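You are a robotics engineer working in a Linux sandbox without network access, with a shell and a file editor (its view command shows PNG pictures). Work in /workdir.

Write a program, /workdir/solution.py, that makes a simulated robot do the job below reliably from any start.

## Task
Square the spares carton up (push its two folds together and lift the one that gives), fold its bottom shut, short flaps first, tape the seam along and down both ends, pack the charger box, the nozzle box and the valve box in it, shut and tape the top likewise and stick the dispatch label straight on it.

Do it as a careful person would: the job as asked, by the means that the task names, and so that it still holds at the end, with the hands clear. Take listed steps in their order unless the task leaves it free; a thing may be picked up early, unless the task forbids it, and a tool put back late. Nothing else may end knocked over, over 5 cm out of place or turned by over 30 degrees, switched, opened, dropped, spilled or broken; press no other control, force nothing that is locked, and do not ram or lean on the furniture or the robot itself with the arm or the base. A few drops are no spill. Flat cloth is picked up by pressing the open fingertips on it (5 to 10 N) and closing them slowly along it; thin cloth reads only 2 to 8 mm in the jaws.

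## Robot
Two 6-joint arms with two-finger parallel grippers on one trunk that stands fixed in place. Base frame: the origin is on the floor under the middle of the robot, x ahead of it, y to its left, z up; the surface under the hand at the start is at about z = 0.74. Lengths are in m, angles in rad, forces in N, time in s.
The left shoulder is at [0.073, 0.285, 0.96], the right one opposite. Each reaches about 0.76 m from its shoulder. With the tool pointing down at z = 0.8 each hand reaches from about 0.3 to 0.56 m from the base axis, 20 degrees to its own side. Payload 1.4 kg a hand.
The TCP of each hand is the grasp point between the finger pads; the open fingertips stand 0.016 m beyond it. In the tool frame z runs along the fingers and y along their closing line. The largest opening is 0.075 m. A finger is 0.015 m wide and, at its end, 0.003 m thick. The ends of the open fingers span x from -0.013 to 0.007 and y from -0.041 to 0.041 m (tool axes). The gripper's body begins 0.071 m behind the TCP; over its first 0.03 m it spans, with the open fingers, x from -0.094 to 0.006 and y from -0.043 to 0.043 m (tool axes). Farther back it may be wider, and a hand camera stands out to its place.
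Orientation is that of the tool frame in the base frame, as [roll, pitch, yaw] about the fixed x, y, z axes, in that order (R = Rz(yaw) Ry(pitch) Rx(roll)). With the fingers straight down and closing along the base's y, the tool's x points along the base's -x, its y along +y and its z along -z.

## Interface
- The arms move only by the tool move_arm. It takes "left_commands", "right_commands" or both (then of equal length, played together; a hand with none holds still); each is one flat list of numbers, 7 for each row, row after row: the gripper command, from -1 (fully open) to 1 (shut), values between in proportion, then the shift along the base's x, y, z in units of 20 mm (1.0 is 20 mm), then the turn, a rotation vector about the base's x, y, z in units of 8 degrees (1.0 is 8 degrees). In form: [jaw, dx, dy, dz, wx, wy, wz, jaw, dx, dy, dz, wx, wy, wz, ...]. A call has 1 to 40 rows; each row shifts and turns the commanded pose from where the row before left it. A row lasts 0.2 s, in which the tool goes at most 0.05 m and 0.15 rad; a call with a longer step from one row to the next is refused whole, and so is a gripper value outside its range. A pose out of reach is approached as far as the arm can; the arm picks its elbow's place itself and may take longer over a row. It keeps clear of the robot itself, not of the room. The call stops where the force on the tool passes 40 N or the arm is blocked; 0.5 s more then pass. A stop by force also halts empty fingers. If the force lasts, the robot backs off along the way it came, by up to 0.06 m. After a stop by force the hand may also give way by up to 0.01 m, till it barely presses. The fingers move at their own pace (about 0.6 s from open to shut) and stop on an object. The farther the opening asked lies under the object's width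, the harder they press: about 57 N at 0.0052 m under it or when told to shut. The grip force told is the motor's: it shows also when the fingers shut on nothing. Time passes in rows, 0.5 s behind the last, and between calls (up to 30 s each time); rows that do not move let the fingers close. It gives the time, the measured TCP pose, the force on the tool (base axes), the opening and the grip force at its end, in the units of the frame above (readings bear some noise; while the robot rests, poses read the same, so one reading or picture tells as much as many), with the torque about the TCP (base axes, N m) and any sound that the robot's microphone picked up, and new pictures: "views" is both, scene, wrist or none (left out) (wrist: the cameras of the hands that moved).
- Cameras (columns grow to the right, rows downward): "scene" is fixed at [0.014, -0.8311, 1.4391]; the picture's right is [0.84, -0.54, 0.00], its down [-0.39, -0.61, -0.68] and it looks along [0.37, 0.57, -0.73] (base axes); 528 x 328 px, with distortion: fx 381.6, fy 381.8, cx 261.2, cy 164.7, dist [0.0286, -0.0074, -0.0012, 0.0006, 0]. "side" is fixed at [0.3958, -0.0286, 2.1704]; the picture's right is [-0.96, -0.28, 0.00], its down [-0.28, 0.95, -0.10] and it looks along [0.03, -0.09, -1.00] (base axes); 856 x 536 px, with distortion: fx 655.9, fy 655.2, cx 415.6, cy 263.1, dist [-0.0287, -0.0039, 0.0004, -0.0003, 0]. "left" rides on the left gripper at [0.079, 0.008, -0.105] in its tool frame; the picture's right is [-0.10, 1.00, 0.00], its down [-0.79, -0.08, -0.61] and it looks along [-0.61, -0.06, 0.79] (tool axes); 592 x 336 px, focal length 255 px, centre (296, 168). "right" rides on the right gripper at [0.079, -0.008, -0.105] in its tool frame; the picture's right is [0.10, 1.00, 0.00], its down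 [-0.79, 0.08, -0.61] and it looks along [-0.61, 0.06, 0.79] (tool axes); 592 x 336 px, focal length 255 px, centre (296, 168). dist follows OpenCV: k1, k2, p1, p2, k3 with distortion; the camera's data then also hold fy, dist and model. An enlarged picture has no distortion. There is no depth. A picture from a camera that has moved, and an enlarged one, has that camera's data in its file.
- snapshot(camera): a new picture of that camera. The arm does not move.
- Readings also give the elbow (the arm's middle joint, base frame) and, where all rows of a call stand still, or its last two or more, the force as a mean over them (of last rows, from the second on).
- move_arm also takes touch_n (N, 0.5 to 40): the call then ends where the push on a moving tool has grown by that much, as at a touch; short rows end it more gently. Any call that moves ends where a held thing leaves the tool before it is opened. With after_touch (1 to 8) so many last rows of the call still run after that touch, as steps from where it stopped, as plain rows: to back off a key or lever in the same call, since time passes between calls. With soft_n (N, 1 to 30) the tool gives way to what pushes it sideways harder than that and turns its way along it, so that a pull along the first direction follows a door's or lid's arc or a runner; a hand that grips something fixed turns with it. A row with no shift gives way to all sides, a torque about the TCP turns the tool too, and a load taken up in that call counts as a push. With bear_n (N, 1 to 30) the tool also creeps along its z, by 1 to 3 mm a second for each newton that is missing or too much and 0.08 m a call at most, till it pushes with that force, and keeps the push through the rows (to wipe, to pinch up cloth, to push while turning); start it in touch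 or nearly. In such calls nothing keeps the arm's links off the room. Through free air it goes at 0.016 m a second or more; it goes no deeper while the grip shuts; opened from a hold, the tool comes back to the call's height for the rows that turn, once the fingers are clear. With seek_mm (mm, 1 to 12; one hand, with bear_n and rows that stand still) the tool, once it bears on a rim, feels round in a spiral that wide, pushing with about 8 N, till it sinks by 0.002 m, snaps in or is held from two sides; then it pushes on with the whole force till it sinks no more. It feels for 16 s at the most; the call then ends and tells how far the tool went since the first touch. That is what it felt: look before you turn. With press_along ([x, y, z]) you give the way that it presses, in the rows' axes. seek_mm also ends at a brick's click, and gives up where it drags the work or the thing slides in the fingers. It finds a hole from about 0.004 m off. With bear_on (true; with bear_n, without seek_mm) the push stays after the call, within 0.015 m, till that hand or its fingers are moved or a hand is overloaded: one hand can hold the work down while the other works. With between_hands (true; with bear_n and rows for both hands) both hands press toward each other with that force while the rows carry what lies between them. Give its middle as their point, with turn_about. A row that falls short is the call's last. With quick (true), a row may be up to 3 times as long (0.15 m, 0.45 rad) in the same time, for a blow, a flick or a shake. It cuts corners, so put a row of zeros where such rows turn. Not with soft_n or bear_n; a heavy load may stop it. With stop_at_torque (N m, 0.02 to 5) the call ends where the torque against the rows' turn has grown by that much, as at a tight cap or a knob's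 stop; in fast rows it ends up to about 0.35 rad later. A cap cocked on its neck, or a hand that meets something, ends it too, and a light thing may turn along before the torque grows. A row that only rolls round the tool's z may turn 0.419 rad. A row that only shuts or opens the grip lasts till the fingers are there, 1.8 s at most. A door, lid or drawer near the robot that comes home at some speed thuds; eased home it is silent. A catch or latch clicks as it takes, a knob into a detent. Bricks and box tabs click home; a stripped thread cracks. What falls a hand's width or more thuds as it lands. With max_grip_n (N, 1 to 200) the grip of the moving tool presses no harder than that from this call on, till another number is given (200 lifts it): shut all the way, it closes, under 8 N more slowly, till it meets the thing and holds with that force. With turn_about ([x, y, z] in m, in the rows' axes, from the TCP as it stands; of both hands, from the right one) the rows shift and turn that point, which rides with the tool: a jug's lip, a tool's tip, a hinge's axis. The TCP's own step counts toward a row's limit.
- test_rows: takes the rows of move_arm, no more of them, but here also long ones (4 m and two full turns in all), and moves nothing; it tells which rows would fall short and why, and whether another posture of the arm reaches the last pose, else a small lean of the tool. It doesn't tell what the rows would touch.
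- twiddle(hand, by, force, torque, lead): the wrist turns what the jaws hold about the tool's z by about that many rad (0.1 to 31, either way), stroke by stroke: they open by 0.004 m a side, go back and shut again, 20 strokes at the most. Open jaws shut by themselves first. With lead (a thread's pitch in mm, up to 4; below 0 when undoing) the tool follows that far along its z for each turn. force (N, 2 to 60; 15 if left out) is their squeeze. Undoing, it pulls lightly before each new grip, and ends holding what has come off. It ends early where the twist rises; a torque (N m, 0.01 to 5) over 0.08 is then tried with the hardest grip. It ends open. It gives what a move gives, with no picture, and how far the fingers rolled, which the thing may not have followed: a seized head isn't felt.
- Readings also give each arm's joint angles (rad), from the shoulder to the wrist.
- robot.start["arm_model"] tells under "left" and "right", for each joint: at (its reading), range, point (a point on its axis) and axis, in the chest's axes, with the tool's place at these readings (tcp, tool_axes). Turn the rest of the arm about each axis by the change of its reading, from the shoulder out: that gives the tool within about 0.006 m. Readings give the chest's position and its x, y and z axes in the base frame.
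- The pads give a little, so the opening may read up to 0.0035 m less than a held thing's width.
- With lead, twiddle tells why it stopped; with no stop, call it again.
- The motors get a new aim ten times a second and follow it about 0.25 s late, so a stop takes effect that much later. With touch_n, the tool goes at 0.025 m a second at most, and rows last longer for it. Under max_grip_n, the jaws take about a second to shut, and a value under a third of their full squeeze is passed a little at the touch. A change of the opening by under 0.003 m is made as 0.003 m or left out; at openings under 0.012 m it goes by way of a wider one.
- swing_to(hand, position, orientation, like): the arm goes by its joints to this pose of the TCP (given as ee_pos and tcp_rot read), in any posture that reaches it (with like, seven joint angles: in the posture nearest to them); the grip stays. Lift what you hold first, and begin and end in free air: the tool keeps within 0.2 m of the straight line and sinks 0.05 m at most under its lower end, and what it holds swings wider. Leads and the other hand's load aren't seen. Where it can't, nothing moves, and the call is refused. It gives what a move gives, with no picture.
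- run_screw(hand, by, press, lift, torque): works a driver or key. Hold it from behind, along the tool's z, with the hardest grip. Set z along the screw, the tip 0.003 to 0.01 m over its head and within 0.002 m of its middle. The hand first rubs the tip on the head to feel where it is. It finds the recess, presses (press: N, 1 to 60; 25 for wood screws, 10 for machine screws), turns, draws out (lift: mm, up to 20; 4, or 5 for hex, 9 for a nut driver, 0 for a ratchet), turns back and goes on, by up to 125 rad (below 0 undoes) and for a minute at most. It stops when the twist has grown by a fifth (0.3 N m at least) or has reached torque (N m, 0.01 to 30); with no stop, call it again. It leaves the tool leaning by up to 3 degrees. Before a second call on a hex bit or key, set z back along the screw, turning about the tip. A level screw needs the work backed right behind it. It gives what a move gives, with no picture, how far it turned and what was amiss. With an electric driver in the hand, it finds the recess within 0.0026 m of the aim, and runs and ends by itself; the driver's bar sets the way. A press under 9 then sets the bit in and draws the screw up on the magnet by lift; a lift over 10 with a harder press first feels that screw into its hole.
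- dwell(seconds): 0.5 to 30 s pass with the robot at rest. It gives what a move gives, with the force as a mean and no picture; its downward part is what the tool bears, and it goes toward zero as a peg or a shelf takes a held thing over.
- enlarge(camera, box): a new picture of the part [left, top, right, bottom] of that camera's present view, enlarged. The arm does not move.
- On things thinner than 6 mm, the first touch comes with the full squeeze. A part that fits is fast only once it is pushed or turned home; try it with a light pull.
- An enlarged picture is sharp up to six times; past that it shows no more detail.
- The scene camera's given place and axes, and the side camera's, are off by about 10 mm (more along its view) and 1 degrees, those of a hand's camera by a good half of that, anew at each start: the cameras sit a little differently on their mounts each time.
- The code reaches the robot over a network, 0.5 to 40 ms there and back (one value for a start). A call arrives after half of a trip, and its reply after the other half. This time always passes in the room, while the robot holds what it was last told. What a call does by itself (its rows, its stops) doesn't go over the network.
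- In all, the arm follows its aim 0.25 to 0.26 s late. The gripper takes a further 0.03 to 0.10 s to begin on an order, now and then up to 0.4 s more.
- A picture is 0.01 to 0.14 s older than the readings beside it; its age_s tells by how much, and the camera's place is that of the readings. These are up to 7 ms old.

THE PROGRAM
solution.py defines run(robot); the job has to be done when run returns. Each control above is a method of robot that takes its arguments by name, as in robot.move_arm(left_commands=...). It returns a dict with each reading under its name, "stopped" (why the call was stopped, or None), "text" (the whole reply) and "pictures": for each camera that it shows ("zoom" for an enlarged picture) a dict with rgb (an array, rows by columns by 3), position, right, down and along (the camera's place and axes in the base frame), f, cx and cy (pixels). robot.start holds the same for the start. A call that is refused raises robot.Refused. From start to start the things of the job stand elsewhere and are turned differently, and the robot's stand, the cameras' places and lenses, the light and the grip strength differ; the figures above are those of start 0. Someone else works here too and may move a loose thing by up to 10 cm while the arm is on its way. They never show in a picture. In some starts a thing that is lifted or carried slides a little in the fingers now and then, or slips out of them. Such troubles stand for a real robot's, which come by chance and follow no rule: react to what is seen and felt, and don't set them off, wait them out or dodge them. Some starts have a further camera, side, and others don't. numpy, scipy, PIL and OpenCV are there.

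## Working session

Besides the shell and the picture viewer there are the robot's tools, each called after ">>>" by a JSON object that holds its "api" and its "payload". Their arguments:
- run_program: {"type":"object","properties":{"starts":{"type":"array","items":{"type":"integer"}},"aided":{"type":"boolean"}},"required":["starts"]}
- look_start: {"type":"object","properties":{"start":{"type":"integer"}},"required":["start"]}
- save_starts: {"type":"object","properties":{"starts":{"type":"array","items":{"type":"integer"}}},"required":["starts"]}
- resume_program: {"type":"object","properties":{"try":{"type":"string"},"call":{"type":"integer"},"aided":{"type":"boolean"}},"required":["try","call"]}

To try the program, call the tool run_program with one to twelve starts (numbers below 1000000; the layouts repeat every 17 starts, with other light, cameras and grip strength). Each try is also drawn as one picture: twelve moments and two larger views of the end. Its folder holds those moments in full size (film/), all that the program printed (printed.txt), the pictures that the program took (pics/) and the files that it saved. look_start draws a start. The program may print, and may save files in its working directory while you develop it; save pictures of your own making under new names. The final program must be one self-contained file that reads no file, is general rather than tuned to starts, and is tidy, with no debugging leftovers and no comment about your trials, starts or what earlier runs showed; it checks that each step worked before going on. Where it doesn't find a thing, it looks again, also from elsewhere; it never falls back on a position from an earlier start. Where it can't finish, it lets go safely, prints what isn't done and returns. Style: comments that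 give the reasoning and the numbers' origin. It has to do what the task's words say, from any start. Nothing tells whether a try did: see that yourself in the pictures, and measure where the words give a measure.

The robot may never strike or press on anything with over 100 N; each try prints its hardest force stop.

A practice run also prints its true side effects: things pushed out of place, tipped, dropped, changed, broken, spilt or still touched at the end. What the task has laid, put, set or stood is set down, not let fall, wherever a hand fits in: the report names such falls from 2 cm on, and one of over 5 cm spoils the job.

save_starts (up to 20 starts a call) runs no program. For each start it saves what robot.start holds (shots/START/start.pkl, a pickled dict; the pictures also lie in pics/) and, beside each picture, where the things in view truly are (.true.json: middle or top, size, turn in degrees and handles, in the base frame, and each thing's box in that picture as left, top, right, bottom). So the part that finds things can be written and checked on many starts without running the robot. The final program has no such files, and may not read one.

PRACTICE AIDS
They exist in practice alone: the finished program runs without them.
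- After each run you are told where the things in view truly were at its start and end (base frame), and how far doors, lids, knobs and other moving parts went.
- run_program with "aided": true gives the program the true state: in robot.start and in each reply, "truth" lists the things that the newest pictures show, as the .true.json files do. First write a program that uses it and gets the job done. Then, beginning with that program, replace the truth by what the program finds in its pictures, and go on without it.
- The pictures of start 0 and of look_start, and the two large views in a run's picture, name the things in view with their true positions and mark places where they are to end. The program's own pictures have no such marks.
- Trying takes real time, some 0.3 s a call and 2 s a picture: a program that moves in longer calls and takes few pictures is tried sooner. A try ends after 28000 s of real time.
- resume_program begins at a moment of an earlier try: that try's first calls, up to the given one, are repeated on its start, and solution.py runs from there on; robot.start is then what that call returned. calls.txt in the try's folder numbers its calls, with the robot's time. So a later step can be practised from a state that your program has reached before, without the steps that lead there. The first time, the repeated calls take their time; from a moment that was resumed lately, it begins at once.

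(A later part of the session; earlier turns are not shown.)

```bash
cd /workdir; ls; wc -l src/*.py; ls runs | tail -20; cat dev/W
```

```text
dev
final.py
pics
runs
shots
solution.py
src
start0
   118 src/a_base.py
   446 src/b_arm.py
   270 src/c_vision.py
   190 src/d_things.py
   404 src/e_look.py
   296 src/f_square.py
   288 src/g_flaps.py
   264 src/h_tape.py
   240 src/i_pack.py
   215 src/j_label.py
    98 src/k_falls.py
   121 src/z_job.py
  2950 total
091_start14
091_start5
091_start7
092_start11
092_start14
092_start2
092_start4
092_start5
093_start20
093_start25
093_start29
093_start31
093_start32
093_start33
094_start35
094_start36
094_start38
094_start42
094_start49
094_start50
#!/bin/bash
# W [STATE] [limit]: dev solution.py for the whole job
s=None; [ -n "$1" -a "$1" != - ] && s="'$1'"
printf "import sys; sys.path.insert(0,'/workdir/dev')\nfrom h import *\ndef run(robot): whole(robot,$s,${2:-4})\n" > /workdir/solution.py
```

```bash
cd /workdir; cat src/h_tape.py
```

```text
# ---------------------------------------------------------------------------------------------
# Taping
# ---------------------------------------------------------------------------------------------

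GUN_MIDDLE, GUN_WEIGHT = vec(0.015, 0, 0), 5.4
# For taping the gun is held near its middle, with the camera toward the nose; only so can the wrist take it over both ends.
TAPING = new_grasp(vec(-0.049, 0.0175, 0.002), np.eye(3))
# For sliding it over the table, the hand is rather the other way round, and may lean to reach farther: (cost, place on the handle, tool axes).
SHIFTING = [(abs(aside) / 30 + abs(slant - 25) / 60 + 4 * abs(along + 0.08) + 0.4 * (facing > 0), vec(along, 0.0175, 0),
             turn(X, aside) @ frame(vec(sin(slant), 0, cos(slant)), X * facing))
            for along in (-0.06, -0.08, -0.11, -0.135) for slant in (-45, -30, -15, 0, 15, 25, 35) for aside in range(-20, 21, 10) for facing in (-1, 1)]
# The roller's way from the right end over the top to the left end. Each station gives its middle's place (to the left of the
# top's middle, and above it), the gun's lean (0: nose down, 90: nose back along the seam), and the push (to the left, down).
# Tape sticks where the roller presses with 3 N. At 35 degrees back from a face, the blade cuts it.
END = LENGTH / 2 + BOARD + ROLLER_RADIUS
BEFORE = (-END - 0.03, -0.05, -12, 0, 0)
UP_THE_END = [(-END, -0.05, -12, 1, 0), (-END, -0.05, -12, 6.5, 0), (-END, -0.03, -9, 6.5, 0), (-END, -0.018, -5, 6, 0), (-END, -0.009, -2, 6, 0),
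              (-END, -0.009, -2, 0.5, 0), (-END, 0.02, 2, 0, 0), (-0.114, 0.02, 5, 0, 0), (-0.114, 0.012, 5, 0, 1),
              *[(s, 0.012, 8, 0, 7.5) for s in (-0.114, -0.09, -0.06, -0.03)]]
DOWN_THE_END = [*[(s, 0.012, lean, 0, 7.5) for s, lean in ((-0.01, 18), (0.01, 28), (0.03, 38), (0.05, 47), (0.07, 55), (0.09, 62), (0.104, 66), (0.114, 68))],
                (0.114, 0.012, 68, 0, 0.5), (END + 0.006, 0.016, 70, 0, 0), (END + 0.006, -0.008, 70, 0, 0), (END, -0.008, 70, -1, 0), (END, -0.008, 70, -6.5, 0),
                (END, -0.03, 67, -6.5, 0), (END, -0.057, 64, -6.5, 0)]
CUTTING = [(END, -0.057, lean, -4, 0) for lean in (55, 47, 41, 35)]


class Taper(Folder):
    """Works the tape gun with the right hand."""

    def carry_gun(self, grasp):
        arm, (origin, axes) = self.arms["right"], held(grasp)
        self.grasp = grasp
        arm.cargo = np.c_[origin + GUN_SPHERES[:, :3] @ axes.T, GUN_SPHERES[:, 3]]
        arm.weight, arm.weight_at, arm.point = GUN_WEIGHT, origin + axes @ GUN_MIDDLE, origin + axes @ ROLLER

    def station(self, along, height, lean, ahead, down):
        carton = self.carton
        axes = turn(carton.w, -lean) @ np.column_stack([-Z, -carton.u, carton.w])
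        return holding(self.grasp, carton.top - carton.u * along + Z * height - axes @ ROLLER, axes, 0, -carton.u * ahead - Z * down)

    def gun_ease(self, grasp, values):
        origin, axes = lying_gun(values)
        way = holding(grasp, origin, axes, 0.06)
        return self.comfort("right", [way.back(0.07), way], "gun", touched=[Block(origin + axes @ ROLL, axes, (0.1, 0.1, 0.05))])

    def keep_home(self):
        """The gun belongs where it lay before the robot touched it; if someone else has moved it since, that place moves along."""
        now = self.things["gun"]
        self.gun_home, self.gun_left = moved(self.gun_home or now, apart(self.gun_left or now, now)), now

    def grip_gun(self, grasp):
        def way(distance):
            return holding(grasp, *lying_gun(self.things["gun"]), 0.06).back(distance)

        self.travel("right", way(0.07))
        self.glance("gun", "right")
        self.keep_home()
        self.gun_left = None
        self.rig.move(speed=0.06, right=way(0.03))
        self.rig.trim("right")
        self.rig.move(speed=0.05, right=way(0))
        if not 0.017 < self.rig.grip("right", 0) < 0.027:
            raise Trouble("the gun's handle was missed")

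    def leave_gun(self, values):
        arm = self.arms["right"]
        arm.let_go()
        self.things["gun"], self.taken = values, None
        self.rig.move(right=arm.here())
        self.rig.grip("right", 0.06)
        self.rig.move(right=arm.here().back(0.07))
        self.refresh("gun")
        self.keep_home()

    def shift_gun(self, goal):
        """Slide the gun over the table to another place, or as far toward it as one grasp allows."""
        def toward(share):
            return dict(self.things["gun"], **moved(self.things["gun"], share * apart(self.things["gun"], goal)))

        over = turn(X, 180 * bool(self.things["gun"].get("rest")))      # it may have fallen onto its other side
        grasps = [(cost, new_grasp(at + over @ Z * 0.002, over @ tool)) for cost, at, tool in SHIFTING]
        (grasp, share), ease = self.choose(lambda grasp, share: min(self.gun_ease(grasp, toward(part)) for part in (0, share / 2, share)),
                                           [(cost + 2.5 * (1 - share), grasp, share) for cost, grasp in grasps for share in (1, 0.6, 0.35)])
        self.note("shifting", grasp["at"][0], grasp["tool"][:, 2], share, ease, truth=False)
        self.require(ease, "shift the gun")
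        self.grip_gun(grasp)
        self.rig.move(speed=0.06, swivel=20, right=[holding(grasp, *lying_gun(toward(part * share))) for part in (0.33, 0.67, 1)])
        self.leave_gun(toward(share))

    def gun_place(self, sideways):
        """The nearest place, by one of these steps to the left, from which the gun can be taken for taping; and how well."""
        def score(goal):
            sweep = [b.corners() for f in (0.5, 1) for b in obstacle("gun", moved(first, f * apart(first, goal)))]
            return min(self.gun_ease(TAPING, goal), self.room(np.vstack(sweep), "gun") / 0.03, (self.on_table(vec(goal["x"], goal["y"])) - 0.1) / 0.05)

        first = self.things["gun"]
        (goal,), ease = self.choose(score, [(2 * np.hypot(dx, dy) + abs(twist) / 150, moved(first, (dx, dy, twist)))
                                            for dx in (0, -0.04, -0.08, -0.12) for dy in sideways for twist in range(-20, 61, 10)])
        self.note("shift gun", np.array([goal[k] - first[k] for k in NEAR_SPREAD]), ease, truth=False)
        return goal, ease

    def clear_gun(self):
        """The gun goes to 0.66 m on the right: clear of the flat carton and a hand, and still well on the table."""
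        step = -0.66 - self.things["gun"]["y"]
        if step < -0.03:
            self.shift_gun(self.gun_place([step])[0])
        return step < -0.03

    def ready_gun(self):
        """Where the wrist cannot roll or reach as far as the taping grip needs, the gun is first shifted on the table."""
        self.park("left")
        self.refresh("gun")
        for enough in (0.3, 0, -0.2, -0.4):
            if self.things["gun"].get("rest"):
                raise Trouble("the gun has fallen over")
            if self.gun_ease(TAPING, self.things["gun"]) < enough:
                goal, ease = self.gun_place((-0.04, 0, 0.04))
                self.shift_gun(goal if ease > 0 or not self.gun_home else self.gun_home)

    def tidy_gun(self):
        """Slide the gun back to where it belongs."""
        self.refresh("gun")
        self.keep_home()
        off = apart(self.things["gun"], self.gun_home)
        self.gun_tidy = norm(off[:2]) < 0.02 and abs(off[2]) < 10
        if not self.gun_tidy:
            self.shift_gun(self.gun_home)

    def take_gun(self):
        self.grip_gun(TAPING)
        self.taken = "gun", "right", self.things.pop("gun"), None
        self.carry_gun(TAPING)
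        self.rig.move(speed=0.06, right=self.arms["right"].here().shifted(Z * 0.07))

    def see_gun(self):
        self.carry_gun(self.see_held("right", self.grasp, gun_parts))

    def return_gun(self):
        origin, axes = lying_gun(self.taken[2])
        self.travel("right", holding(self.grasp, origin + Z * 0.07, axes))
        self.see_gun()
        self.rig.move(speed=0.06, right=holding(self.grasp, origin + Z * 0.012, axes))
        self.rig.trim("right")
        self.rig.move(speed=0.03, right=holding(self.grasp, origin - Z * 0.003, axes))
        self.leave_gun(self.taken[2])

    def roll(self, stations):
        """Take the roller through stations, while the left hand bears down on the carton and takes half of the sideways push.
        Where the roller presses, it shows how far the face lies from where it was thought; the later stations allow for that.
        Friction and the tape's pull hold the roller back, so its aim is moved on by as much as it stays behind."""
        (left, right), lead = self.arms.values(), np.zeros(3)
        for station in stations:
            way = self.station(*station)
            free = np.array([d for d, force in zip((self.carton.u, Z), station[3:]) if not force])
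            lead = lead @ free.T @ free
            for _ in range(4):
                self.rig.move(speed=0.04, swivel=20, right=Way(way.p + self.felt_off + lead, way.R, 0, right.bearable(way.push)),
                              left=left.here(push=left.bearable(vec(*-way.push[:2] / 2, -10))))
                miss = right.miss() + lead
                face = unit(way.push) * (miss @ unit(way.push)) if norm(way.push) > 5 else np.zeros(3)
                self.felt_off = np.clip(self.felt_off + face, -0.015, 0.015)
                if max(norm(free @ miss), norm(face)) < 0.004:
                    break
                lead = np.clip(lead - 0.7 * miss @ free.T @ free, -0.025, 0.025)
            self.note(" .", np.array(station), *[np.round(vec(-self.carton.u @ m, self.carton.w @ m, m[2]) * 1e3) for m in (miss, self.felt_off)], _, truth=False)
            if norm(miss) > 0.025 or norm(left.miss()) > 0.03 or not right.holds():
                raise Trouble("the roller is off its way")

    def feel_top(self):
        """The height of the top for the laden hand, by a touch with the roller beside the seam."""
        right, way = self.arms["right"], self.station(-0.095, 0.012, 0, 0, 0).shifted(-0.06 * self.carton.w)
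        self.travel("right", way.shifted(Z * 0.04))
        self.see_gun()
        way = self.station(-0.095, 0.012, 0, 0, 0).shifted(-0.06 * self.carton.w)
        self.rig.move(speed=0.05, right=[way, Way(way.p, way.R, 0, -5 * Z)], wait=0.2)
        self.felt_off = Z * np.clip(right.miss()[2], -0.015, 0.015)
        self.note("top", self.felt_off, truth=False)
        self.rig.move(right=[way, way.shifted(Z * 0.04)])

    def anchor(self, ways):
        """The left hand's shut fingertips on the far flap, out of the way of the gun as the right hand takes these waypoints."""
        carton = self.carton

        def way(place, R):
            return tip_at(carton.top + carton.axes @ vec(*place, 0.004), R, 0, -7 * Z)

        options = [(cost + extra, place, R) for cost, R in hand_options(carton.yaw - 33, 58, -30, (10, 8, 15))
                   for extra, place in ((0, (-0.07, 0.062)), (0.1, (-0.095, 0.062)), (0.25, (-0.098, 0.072)))]
        best, _ = self.choose(lambda *o: self.comfort("left", [way(*o)] * len(ways), "carton", touched=carton.blocks(), beside=ways), options)
        self.note("anchor", best[0], wrap(bearing(best[1][:, 2]) - carton.yaw), _, truth=False)
        return way(*best)

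    def tape(self):
        """Tape the seam in one stroke: up the right end, along the top and down the left end."""
        left, right = self.arms.values()
        self.straighten(11 if self.carton.sealed else 7)
        self.ready_gun()
        try:
            self.carry_gun(TAPING)      # for planning only
            self.hold_shut(self.station(*UP_THE_END[-1]))
        finally:
            right.let_go()
        self.take_gun()
        self.feel_top()
        self.travel("right", self.station(*BEFORE))
        self.see_gun()
        self.rig.move(right=self.station(*BEFORE))
        self.rig.trim("right")
        self.roll(UP_THE_END)
        self.note("up")
        anchor = self.anchor([self.station(*s) for s in DOWN_THE_END + CUTTING])
        away = 0.025 * (Z - self.carton.u)      # the right hand's camera hangs over the left hand by now
        self.rig.move(left=[left.here(), left.here().shifted(away), anchor.shifted(away), anchor.shifted(0), anchor])
        self.note("anchored")
        self.felt_off *= Z
        self.roll(DOWN_THE_END)
        self.rig.heard = ""
        for station in CUTTING:
            if "snap" not in self.rig.heard:
                self.roll([station])
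        self.rig.move(speed=0.06, right=[right.here(), right.here().shifted(-0.025 * self.carton.u)])
        self.rig.move(left=[left.here(), left.here().shifted(Z * 0.05)])
        self.note("taped")
        self.park("left")
        self.return_gun()

    def tape_seen(self, views):
        """How much redder than the card beside it the seam looks at best: at points along the top, and down each end.
        It is NaN where no view shows it."""
        carton = self.carton
        spots = [(carton.top + carton.u * s, Z) for s in np.arange(-0.11, 0.111, 0.01)] \
            + [(carton.top + side * carton.u * (LENGTH / 2 + BOARD) - Z * depth, side * carton.u) for side in (-1, 1) for depth in (0.015, 0.025, 0.035)]
        points, normals = map(np.array, zip(*spots))
        best = np.full(len(points), np.nan)
        for view in views:
            view.screens = self.blocks("carton")
            redness = cv2.GaussianBlur(np.log((view.rgb[..., 0] + 10.0) / (view.rgb[..., 2] + 10.0)), (0, 0), 1)
            for side in (-1, 1):
                pairs = points[:, None] + vec(0.008, 0.05)[:, None] * side * carton.w
                seen = view.sees(pairs).all(1) & ((unit(view.pose()[0] - points) * normals).sum(1) > 0.25)
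                best = np.fmax(best, np.where(seen, sample(redness, view.project(pairs)) @ vec(1, -1), np.nan))
        return best

    def is_taped(self):
        """Whether the long flaps are down, and tape shows all along the seam and 35 mm down both ends."""
        views = []
        for count in (1, 3):
            for hand, arm in self.arms.items():
                outward = self.carton.u * arm.side
                views += self.zooms(self.carton.centre, 0.25) + self.look(hand, self.carton.centre + outward * 0.1, 0.3, count, (25, 40, 55), outward)
            self.refit("carton", views)
            redder = self.tape_seen(views)
            self.note("tape", " ".join("%.0f" % (10 * v) for v in redder), truth=False)
            if (redder > 0.18).all():       # tape gives 0.3 to 0.7, bare card under 0.1
                break
        return not (redder <= 0.18).any() and min(self.carton.values[name] for name in LONGS) > 80

    def seal(self):
        """Tape the seam; if that leaves a gap, the next strip will go over this one."""
        self.tape()
        if not self.is_taped():
            raise Trouble("the tape has gaps")
        self.taped += 1
```

```bash
cd /workdir; cat src/g_flaps.py src/z_job.py
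```

```text
# ---------------------------------------------------------------------------------------------
# Folding the flaps
# ---------------------------------------------------------------------------------------------

LONG_ANGLES = [-18, 0, 8, 17, 28, 40, 52, 64, 77, 90, 70, 35]


def on_flap(carton, name, R, reach, along, force):
    """Fingertips on a flap's outer face, reach from its hinge and along (u or w) from its middle, pushing it shut."""
    hinge, out, normal = carton.flap(name)
    return tip_at(hinge + out * reach + carton.wall(name)[1] * along - normal * 0.008, R, 0, normal * force)


def hand_options(toward, tilt, roll=0, span=(15, 8, 20)):
    """Tool axes round a favourite bearing, tilt and roll, up to two spans from it, each with a cost for how far off it is."""
    steps = np.stack(np.meshgrid(*[np.arange(-2, 3)] * 3), -1).reshape(-1, 3)
    return [(0.03 * step @ step, pointing(*(step * span + (toward, tilt, roll)))) for step in steps]


class Folder(Squarer):
    """Folds the upper flaps."""

    def press(self, **ways):
        """Take hands through waypoints that push. Creases differ in stiffness, and a fingertip that ran ahead of its flap
        would slide toward the hinge; so each push is corrected by how far the finger stays behind, before it goes on.
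        A hand that pinches the carton holds against the pushes."""
        extra, shift = dict.fromkeys(ways, 0.0), dict.fromkeys(ways, np.zeros(3))
        for stage in zip(*ways.values()):
            for _ in range(3):
                goals = {hand: Way(way.p + shift[hand], way.R, way.jaw, self.arms[hand].bearable(unit(way.push) * max(norm(way.push) + extra[hand], 0.5)))
                         for hand, way in zip(ways, stage)}
                against = -sum(way.push for way in goals.values()) * vec(1, 1, 0)
                self.rig.move(speed=0.06, **goals, **{hand: arm.here(push=against) for hand, arm in self.arms.items() if arm.holds() and hand not in ways and not arm.weight})
                misses, lags = {hand: self.arms[hand].miss() + shift[hand] for hand in ways}, []
                for hand, miss in misses.items():
                    arm, along = self.arms[hand], unit(goals[hand].push)
                    lags.append(-miss @ along)
                    extra[hand] = np.clip(extra[hand] + 0.7 * lags[-1] / (along @ arm.give(arm.q) @ along), -3, 5)
                    shift[hand] = np.clip(shift[hand] - 0.5 * (miss + along * lags[-1]), -0.012, 0.012)
                if max(map(norm, misses.values())) < 0.009:
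                    break
            self.note(" .")
            if max(lags) > 0.025 or max(map(norm, misses.values())) > 0.035:
                raise Trouble("a flap is stuck")

    @staticmethod
    def pinch(carton, along, slant, facing, name="near", angle=-5):
        """Open fingers round a flap's edge, slanted along it. The near flap is held a little outward, away from the short flaps' corners."""
        (hinge, out, _), edge = carton.flap(name, angle), carton.wall(name)[1]
        return Way(hinge + out * (FLAP - 0.016) + edge * along, frame(edge * sin(slant) - out * cos(slant), edge * facing), 0.045)

    def nip(self, hand):
        if self.rig.grip(hand, 0) < 0.0012:
            raise Trouble("a flap was missed")

    def unpinch(self, hand):
        if self.arms[hand].holds():
            self.rig.move(**{hand: self.arms[hand].here()})
            self.rig.grip(hand, 0.045)
            self.rig.move(**{hand: self.arms[hand].here().back(0.04).shifted(Z * 0.03)})

    def come_to(self, angles, pinch=False, **jobs):
        """Bring hands before their flaps, and give their waypoints for pushing the flaps through these angles and letting them back.
        A hand's job is its flap, contact(carton, axes, angle, pushing) that gives a waypoint, and the tool axes to choose from.
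        An empty carton slides at under 1 N, so for a single push the other hand may first pinch the near flap."""
        peak, other = np.argmax(angles), self.other(next(iter(jobs)))

        def stages():
            # The angles are for an upright flap; one that leans begins from where it is. The tube turns square about its near wall meanwhile.
            first = self.carton
            return [first.sheared(first.shear + (90 - first.shear) * ramp(i, 4, 6))
                    .but(**{name: a + first.values[name] * (1 - max(a, 0) / angles[peak]) * (i < peak) for name, _, _ in jobs.values()})
                    for i, a in enumerate(angles)]

        def path(hand, turns):
            return [jobs[hand][1](carton, R, a, 0 < i <= peak) for i, (carton, R, a) in enumerate(zip(cartons, turns, angles))]

        cartons, turns = stages(), {}
        beside = [other.here(0, other.push)] * 8 + [None] * len(angles) if other.push.any() else None
        for hand, (_, _, options) in jobs.items():
            turns[hand], ease = self.plan_turns(hand, lambda turns: path(hand, turns), options, cartons, beside)
            beside = path(hand, turns[hand])
            self.note("plan", hand, *dict.fromkeys("%d/%d" % (wrap(bearing(R[:, 2]) - self.carton.yaw), np.degrees(np.arccos(-R[2, 2]))) for R in turns[hand]), ease, truth=False)
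            self.require(ease, "push a flap")
        if not other.push.any():
            self.park(hand)
        if pinch:
            grip, ease = self.choose(lambda *grip: self.comfort(other.name, [self.pinch(self.carton, *grip)] * len(angles), "carton", touched=self.carton.blocks(), beside=beside),
                                     [(0, other.side * along, -other.side * slant, facing) for along in (0.06, 0.09) for slant in range(-20, 61, 10) for facing in (1, -1)])
            self.note("pinch", grip, ease, truth=False)
            self.require(ease, "hold the carton")
            self.travel(other.name, self.pinch(self.carton, *grip).back(0.05))
        for hand in jobs:
            self.travel(hand, path(hand, turns[hand])[0].back(0.02))
        self.glance("carton", *HANDS)
        cartons = stages()
        ways = {hand: path(hand, turns[hand]) for hand in jobs}
        self.rig.move(speed=0.06, **{hand: way[0] for hand, way in ways.items()}, **({other.name: self.pinch(self.carton, *grip)} if pinch else {}))
        self.rig.trim(*jobs)
        if pinch:
            self.nip(other.name)
        self.things["carton"] = cartons[peak].values
        return [way[1:] for way in ways.values()]

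    def let_back(self, rests, **ways):
        """Hands let their flaps spring back to about the angles in rests, and leave."""
        self.rig.move(speed=0.06, **{hand: ways[hand] + [ways[hand][-1].back(0.04)] if hand in ways else arm.here() for hand, arm in self.arms.items()})
        self.things["carton"] = dict(self.carton.values, **rests)
        for hand in HANDS:
            self.unpinch(hand)
        self.see_carton(hands=[])

    def take_flap(self, hand, name, stages, options):
        """Pinch a flap, with that of the options (cost, stage, grip) which has most room in the cartons that stages(stage) gives.
        Gives the hand's waypoints for these cartons, or none if there is no room."""
        def ways(stage, grip):
            return [(carton, self.pinch(carton, *grip, name, carton.values[name])) for carton in stages(stage)]

        def score(*option):
            (first, around), *rest = ways(*option)
            return min(self.comfort(hand, path, "carton", touched=carton.blocks(name), beside=beside)
                       for carton, path in [(first, [around.back(0.06), around])] + [(carton, [way.shifted(0, 0)]) for carton, way in rest])

        other = self.other(hand)
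        beside = [other.here(0, other.push)] if other.push.any() else None
        option, ease = self.choose(score, options)
        self.note("take flap", name, option[0] if np.isscalar(option[0]) else "", option[1], ease, truth=False)
        if ease < -0.3:
            return []
        if not beside:
            self.park(other.name)
        self.travel(hand, ways(*option)[0][1].back(0.06))
        self.glance("carton", hand)
        cartons, (around, *path) = zip(*ways(*option))
        self.rig.move(speed=0.06, **{hand: around})
        self.nip(hand)
        self.things["carton"] = cartons[-1].values
        return [way.shifted(0, 0) for way in path]

    def straighten(self, twist=11):
        """If the standing carton has got away from the work spot, or has turned by over twist, take it by a long flap and slide it back."""
        def stages(share):
            first = self.carton.values
            return [self.carton.but(**moved(first, part * share * apart(first, goal))) for part in (0, 0.33, 0.67, 1)]

        goal = self.standing(self.carton).values
        for hand, name in product(HANDS, LONGS):
            off = apart(self.carton.values, goal)
            if norm(off[:2]) < 0.045 and abs(off[2]) < twist:
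                return
            side = self.arms[hand].side
            options = [(2 - 2 * share + abs(along), share, (side * along, -side * slant, facing))
                       for share in (1, 0.6) for along in (0, 0.05, 0.09) for slant in range(-20, 81, 20) for facing in (1, -1)]
            path = self.take_flap(hand, name, stages, options)
            if path:
                self.rig.move(speed=0.04, swivel=15, wait=0.4, **{hand: path})
                self.unpinch(hand)
                self.see_carton(hands=[])

    def bend(self, name, depths):
        """Bend a flap in between the fingers, to the first of these depths for which there is room, and let it come back.
        Unlike a push, this puts no sideways force on the light carton; 2.5 N downward keep it from tipping."""
        def stages(depth):
            return [self.carton] + [self.carton.but(**{name: share * depth}) for share in (0.33, 0.67, 1, 0.75, 0.5)]

        hand = HANDS[name in SHORTS]
        places = product((-0.06, -0.09, -0.104), range(40, 91, 10)) if name in LONGS else product((-0.03, 0, 0.03), range(-10, 51, 10))
        path = self.take_flap(hand, name, stages, [(cost, depth, (*place, facing)) for place in places
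                                                   for cost, depth in zip(np.linspace(0, 0.75, len(depths)), depths) for facing in (1, -1)])
        if path:
            for part in (path[:3], path[3:]):
                self.rig.move(speed=0.05, swivel=22, wait=0.6, **{hand: [Way(way.p, way.R, 0, -2.5 * Z) for way in part]})
                self.note(" bent")
            self.unpinch(hand)
            self.see_carton(hands=[])

    def start_short(self):
        """Get the first short flap half way in. Till then the tube shears at a touch, and a push would wedge the flap's corner
        against a long flap. So it is first bent between the fingers, then pushed close to the held wall, where the push has no lever."""
        self.bend("right end", (60, 50))
        self.let_back({"right end": 50}, right=self.push_short("right", 95, -0.066, [-self.carton.w]))

    def push_short(self, hand, depth, along, facings=None):
        """Press the short flap on this hand's side to that angle, so far along w from its middle, the fingers' straight side
        toward one of the facings. Gives the waypoints for letting it back."""
        name, side, u, w = SHORTS[hand == "right"], self.arms[hand].side, self.carton.u, self.carton.w
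        angles = [a for a in (-20, -3, 8, 18, 30, 43, 56, 70, 85, 100, 116, 132, 145) if a < depth - 6] + [depth]
        back = [a for a in (125, 100, 70, 45) if depth - 90 < a < depth]

        def contact(carton, R, angle, pushing):
            reach = np.interp(carton.values[name], (33, 85), (0.068, 0.062))
            return on_flap(carton, name, R, reach, along, np.interp(angle, (0, 15, 150), (1, 3, 6)) * pushing)

        options = [(abs(ahead) / 60 + abs(lean - 30) / 200, turn(u, ahead) @ turn(w, side * lean) @ frame(-Z, facing))
                   for ahead in range(-6, 31, 6) for lean in range(0, 49, 8) for facing in facings or (u, -u)]
        (ways,) = self.come_to(angles + back, pinch=True, **{hand: (name, contact, options)})
        self.press(**{hand: ways[:-len(back)]})
        return ways[-len(back):]

    def crease(self, hand):
        """Press a short flap far into the carton, so that it stays down: a crease keeps 0.65 of a bend beyond 15 degrees."""
        name = SHORTS[hand == "right"]
        back = self.push_short(hand, 156 + 2 * (self.carton.values[name] > 70), -0.012)
        self.rig.call("dwell", seconds=3)
        self.let_back({name: 88}, **{hand: back})

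    def long_job(self, hand):
        """The left hand works along the far flap, the right hand from in front of the near one."""
        name, yaw = LONGS[hand == "left"], self.carton.yaw
        yields = np.clip(15 + 1.2 * self.carton.values[name], 15, 75)     # a flap that was bent before is springy as far as that

        def contact(carton, R, angle, pushing):
            return on_flap(carton, name, R, 0.062 if hand == "left" else 0.066, self.arms[hand].side * 0.015,
                           np.interp(angle, (0, yields, 77, 90), (1, 3, 4, 7)) * pushing)

        return name, contact, hand_options(yaw + 8, 50, 0, (8, 7, 10)) if hand == "left" else hand_options(yaw + 125, 42)

    def fold_longs(self):
        """Fold both long flaps right down, at once so that the pushes cancel. Let go, they come half way back and keep the short flaps in."""
        left, right = self.come_to(LONG_ANGLES, **{hand: self.long_job(hand) for hand in HANDS})
        self.press(left=left[:-2], right=right[:-2])
        self.rig.call("dwell", seconds=5)       # a crease that is held takes a little more set
        self.let_back(dict.fromkeys(LONGS, 50), left=left[-2:], right=right[-2:])

    def latch(self):
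        """With boxes under it, the right short flap cannot be creased. It is held down till the far flap has come over it."""
        self.push_short("right", 92, -0.03)     # off the middle, to leave room for the far flap
        self.unpinch("left")
        self.bend("far", (60, 50))
        (ways,) = self.come_to(LONG_ANGLES, left=self.long_job("left"))
        self.press(left=ways[:7])
        self.things["carton"] = dict(self.carton.values, far=LONG_ANGLES[7])
        self.park("right")
        self.note("right off")
        self.press(left=ways[7:-2])
        self.let_back({"far": 50, "right end": 88}, left=ways[-2:])

    def shut(self):
        """Short flaps first, then the long ones, till those rest low enough for one hand to shut both."""
        def angle(name):
            return self.carton.values[name]

        self.straighten()
        if not self.carton.sealed and max(map(angle, SHORTS)) < 40:
            self.start_short()
        # Long flaps jam on a short one that stands up by over 5 degrees.
        for hand in ("left", "left", "right") if self.packed else ("right", "left") * 2:
            if angle(SHORTS[hand == "right"]) < 86.5 and angle("far") < 30:
                self.latch() if self.packed and hand == "right" else self.crease(hand)
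        if min(map(angle, SHORTS)) < 75:
            raise Trouble("a short flap did not stay down")
        if not self.carton.sealed:
            self.straighten(4.5)        # over the tall tube, the arms will pass each other closely in taping
        for name in LONGS[::-1]:
            if angle(name) < 20:
                self.bend(name, (75, 65, 55, 45))
        self.fold_longs()

    def hold_shut(self, beside):
        """The left hand's open fingertips come down astride the seam, shut both long flaps and keep them so.
        It leaves room for the right hand to come to the waypoint beside."""
        def stages():
            first = min(self.carton.values[name] for name in LONGS)
            return [self.carton.but(**dict.fromkeys(LONGS, angle)) for angle in np.linspace(first, 90, 5)[[0, 0, 1, 2, 3, 4]]]

        def path(turns):
            ways = []
            for i, (carton, R) in enumerate(zip(stages(), turns)):
                hinge, out, _ = carton.flap("far")
                jaw = np.clip(WIDTH + 0.13 * out @ carton.w, 0.05, OPEN)
                height = hinge[2] + out[2] * (WIDTH - jaw) / 2 / -(out @ carton.w) + 0.007 + 0.03 * (i == 0)
                ways.append(tip_at(vec(*carton.centre[:2], height) - carton.u * 0.07, R, jaw, -Z * (0, 1, 4, 6, 8, 11)[i]))
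            return ways

        options = [(tilt / 300, pointing(self.carton.yaw + off, tilt)) for off in (0, 8) for tilt in range(25, 66, 5)]
        turns, ease = self.plan_turns("left", path, options, stages(), [self.arms["right"].here(0)] * 5 + [beside])
        self.note("plan hold", *dict.fromkeys("%d/%d" % (wrap(bearing(R[:, 2]) - self.carton.yaw), np.degrees(np.arccos(-R[2, 2]))) for R in turns), ease, truth=False)
        self.require(ease, "hold the flaps shut")
        self.travel("left", path(turns)[0])
        self.glance("carton", "left")
        self.rig.trim("left")
        self.press(left=path(turns)[1:])
        self.things["carton"] = stages()[-1].values
        self.glance("carton", "left")
        if self.arms["left"].tip()[2] > self.carton.top[2] + 0.012:
            raise Trouble("the long flaps are not shut")


# ---------------------------------------------------------------------------------------------
# The job
# ---------------------------------------------------------------------------------------------

class Job(Righter):
    """Takes the steps in their order, and picks up again after a mishap."""

    def check_hold(self):
        """What has slipped out of a hand is to be sought under it."""
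        self.rig.call("dwell", seconds=1.5)     # fingers that have lost their hold shut meanwhile
        if self.taken:
            name, hand, values, _ = self.taken
            arm = self.arms[hand]
            if not (arm.weight and arm.holds()):
                x, y, _ = arm.here().p + arm.here().R @ arm.weight_at
                self.things[name], self.taken = dict(values, x=x, y=y), None
                self.fallen.add(name)
                arm.let_go()

    def get_clear(self):
        """Both hands draw back, the right one first as the left may be steadying the carton."""
        with suppress(Trouble):     # where they push against each other, both have to ease off at once
            self.rig.move(**{hand: Way(*arm.true()[:2]) for hand, arm in self.arms.items()})
        for arm in list(self.arms.values())[::-1]:
            with suppress(Trouble):
                if arm.holds() and not arm.weight:
                    self.rig.grip(arm.name, min(arm.width + 0.035, OPEN))
                self.rig.move(speed=0.06, **{arm.name: arm.here().back(0.03).shifted(Z * 0.025)})
        for arm in list(self.arms.values()) * 2:
            with suppress(Trouble):
                if not arm.weight:
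                    self.park(arm.name)

    def put_back(self):
        """What is still carried after a mishap goes back to where it lay."""
        if self.taken:
            name, hand, values, pick = self.taken
            self.return_gun() if name == "gun" else self.put_box(hand, values, *pick[1:])
            self.park(hand)

    def take_stock(self):
        """See how things stand after a mishap."""
        if self.unseen:
            return
        guesses = [self.carton.but(**variant) for variant in ({}, *self.maybe)]
        self.see_carton(*[c.sheared(shear).values for c in guesses for shear in ([c.shear] if c.sealed else (2.2, 30, 58, 86) if c.lying else (65, 90, 115))])
        for name in BOXES:
            if name in self.things and self.carton.sealed and not self.carton.lying and norm((self.centre(name) - self.carton.centre)[:2]) < 0.16:
                self.check_in(name)
        self.refresh(*[name for name in LOOSE if name in self.things])
        if "gun" in self.things:
            self.keep_home()

    def next_step(self):
        """What is to be done now, as things stand: the step and its arguments."""
        if self.unseen:
            return self.survey,
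        if self.taken:
            return self.put_back,
        for name in LOOSE:
            if self.things.get(name, {}).get("rest"):
                return self.set_right, name
        carton = self.carton
        if carton.lying:
            return self.square if carton.shear < 70 else self.stand_up,
        if self.taped == 1 and not carton.sealed:
            return self.lay_down,
        if self.taped == 1 and len(self.packed) < len(BOXES):
            return self.pack_box, next(name for name in BOXES if name not in self.packed)
        if self.taped < 2:
            return self.seal if min(carton.values[name] for name in LONGS) > 42 else self.shut,
        if not self.stuck:
            return self.stick_label if self.label else self.take_label,
        return None if self.rubbed else (self.rub_again,)

    def attempt(self, step, *arguments):
        """Whether a step went through. Whatever goes wrong in it, the hands must still be brought to safety."""
        try:
            step(*arguments)
        except Exception as trouble:
            print(f"{step.__name__}: {trouble}")
            self.note_crash(trouble)
            return False
        return True

    def work(self, next_step):
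        """Take steps till none is left. One that has been begun seven times will not work out any more."""
        begun = Counter()
        while step := next_step():
            key = step[0].__name__, *step[1:], self.taped
            begun[key] += 1
            if begun[key] > 6:
                return
            self.whim = 0.25 * (begun[key] > 1)
            if not self.attempt(*step):
                for recovery in (self.check_hold, self.get_clear, self.put_back, self.check_hold, self.take_stock):
                    self.attempt(recovery)

    def finish(self):
        """Check the label, put the gun straight and draw both hands back; gives what is not done."""
        angle = None
        with suppress(Trouble):
            angle = self.label_angle() if self.stuck else None
        self.gun_tidy = not self.gun_home
        self.work(lambda: None if self.gun_tidy else (self.tidy_gun,))
        for hand in HANDS * 2:
            with suppress(Trouble):
                self.park(hand)
        done = {"square the carton up": "carton" in self.things and self.carton.shear > 70, "shut and tape its bottom": self.taped > 0,
                **{"pack the " + name: name in self.packed for name in BOXES}, "shut and tape its top": self.taped > 1,
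                "stick the label on straight": self.rubbed and angle is not None and abs(angle) < 5, "put the tape gun back": self.gun_tidy}
        return [what for what, is_done in done.items() if not is_done]


def run(robot):
    job = Job(robot)
    job.work(job.next_step)
    left_over = job.finish()
    print("Not done: " + "; ".join(left_over) if left_over else "The carton is packed, taped and labelled.")
```

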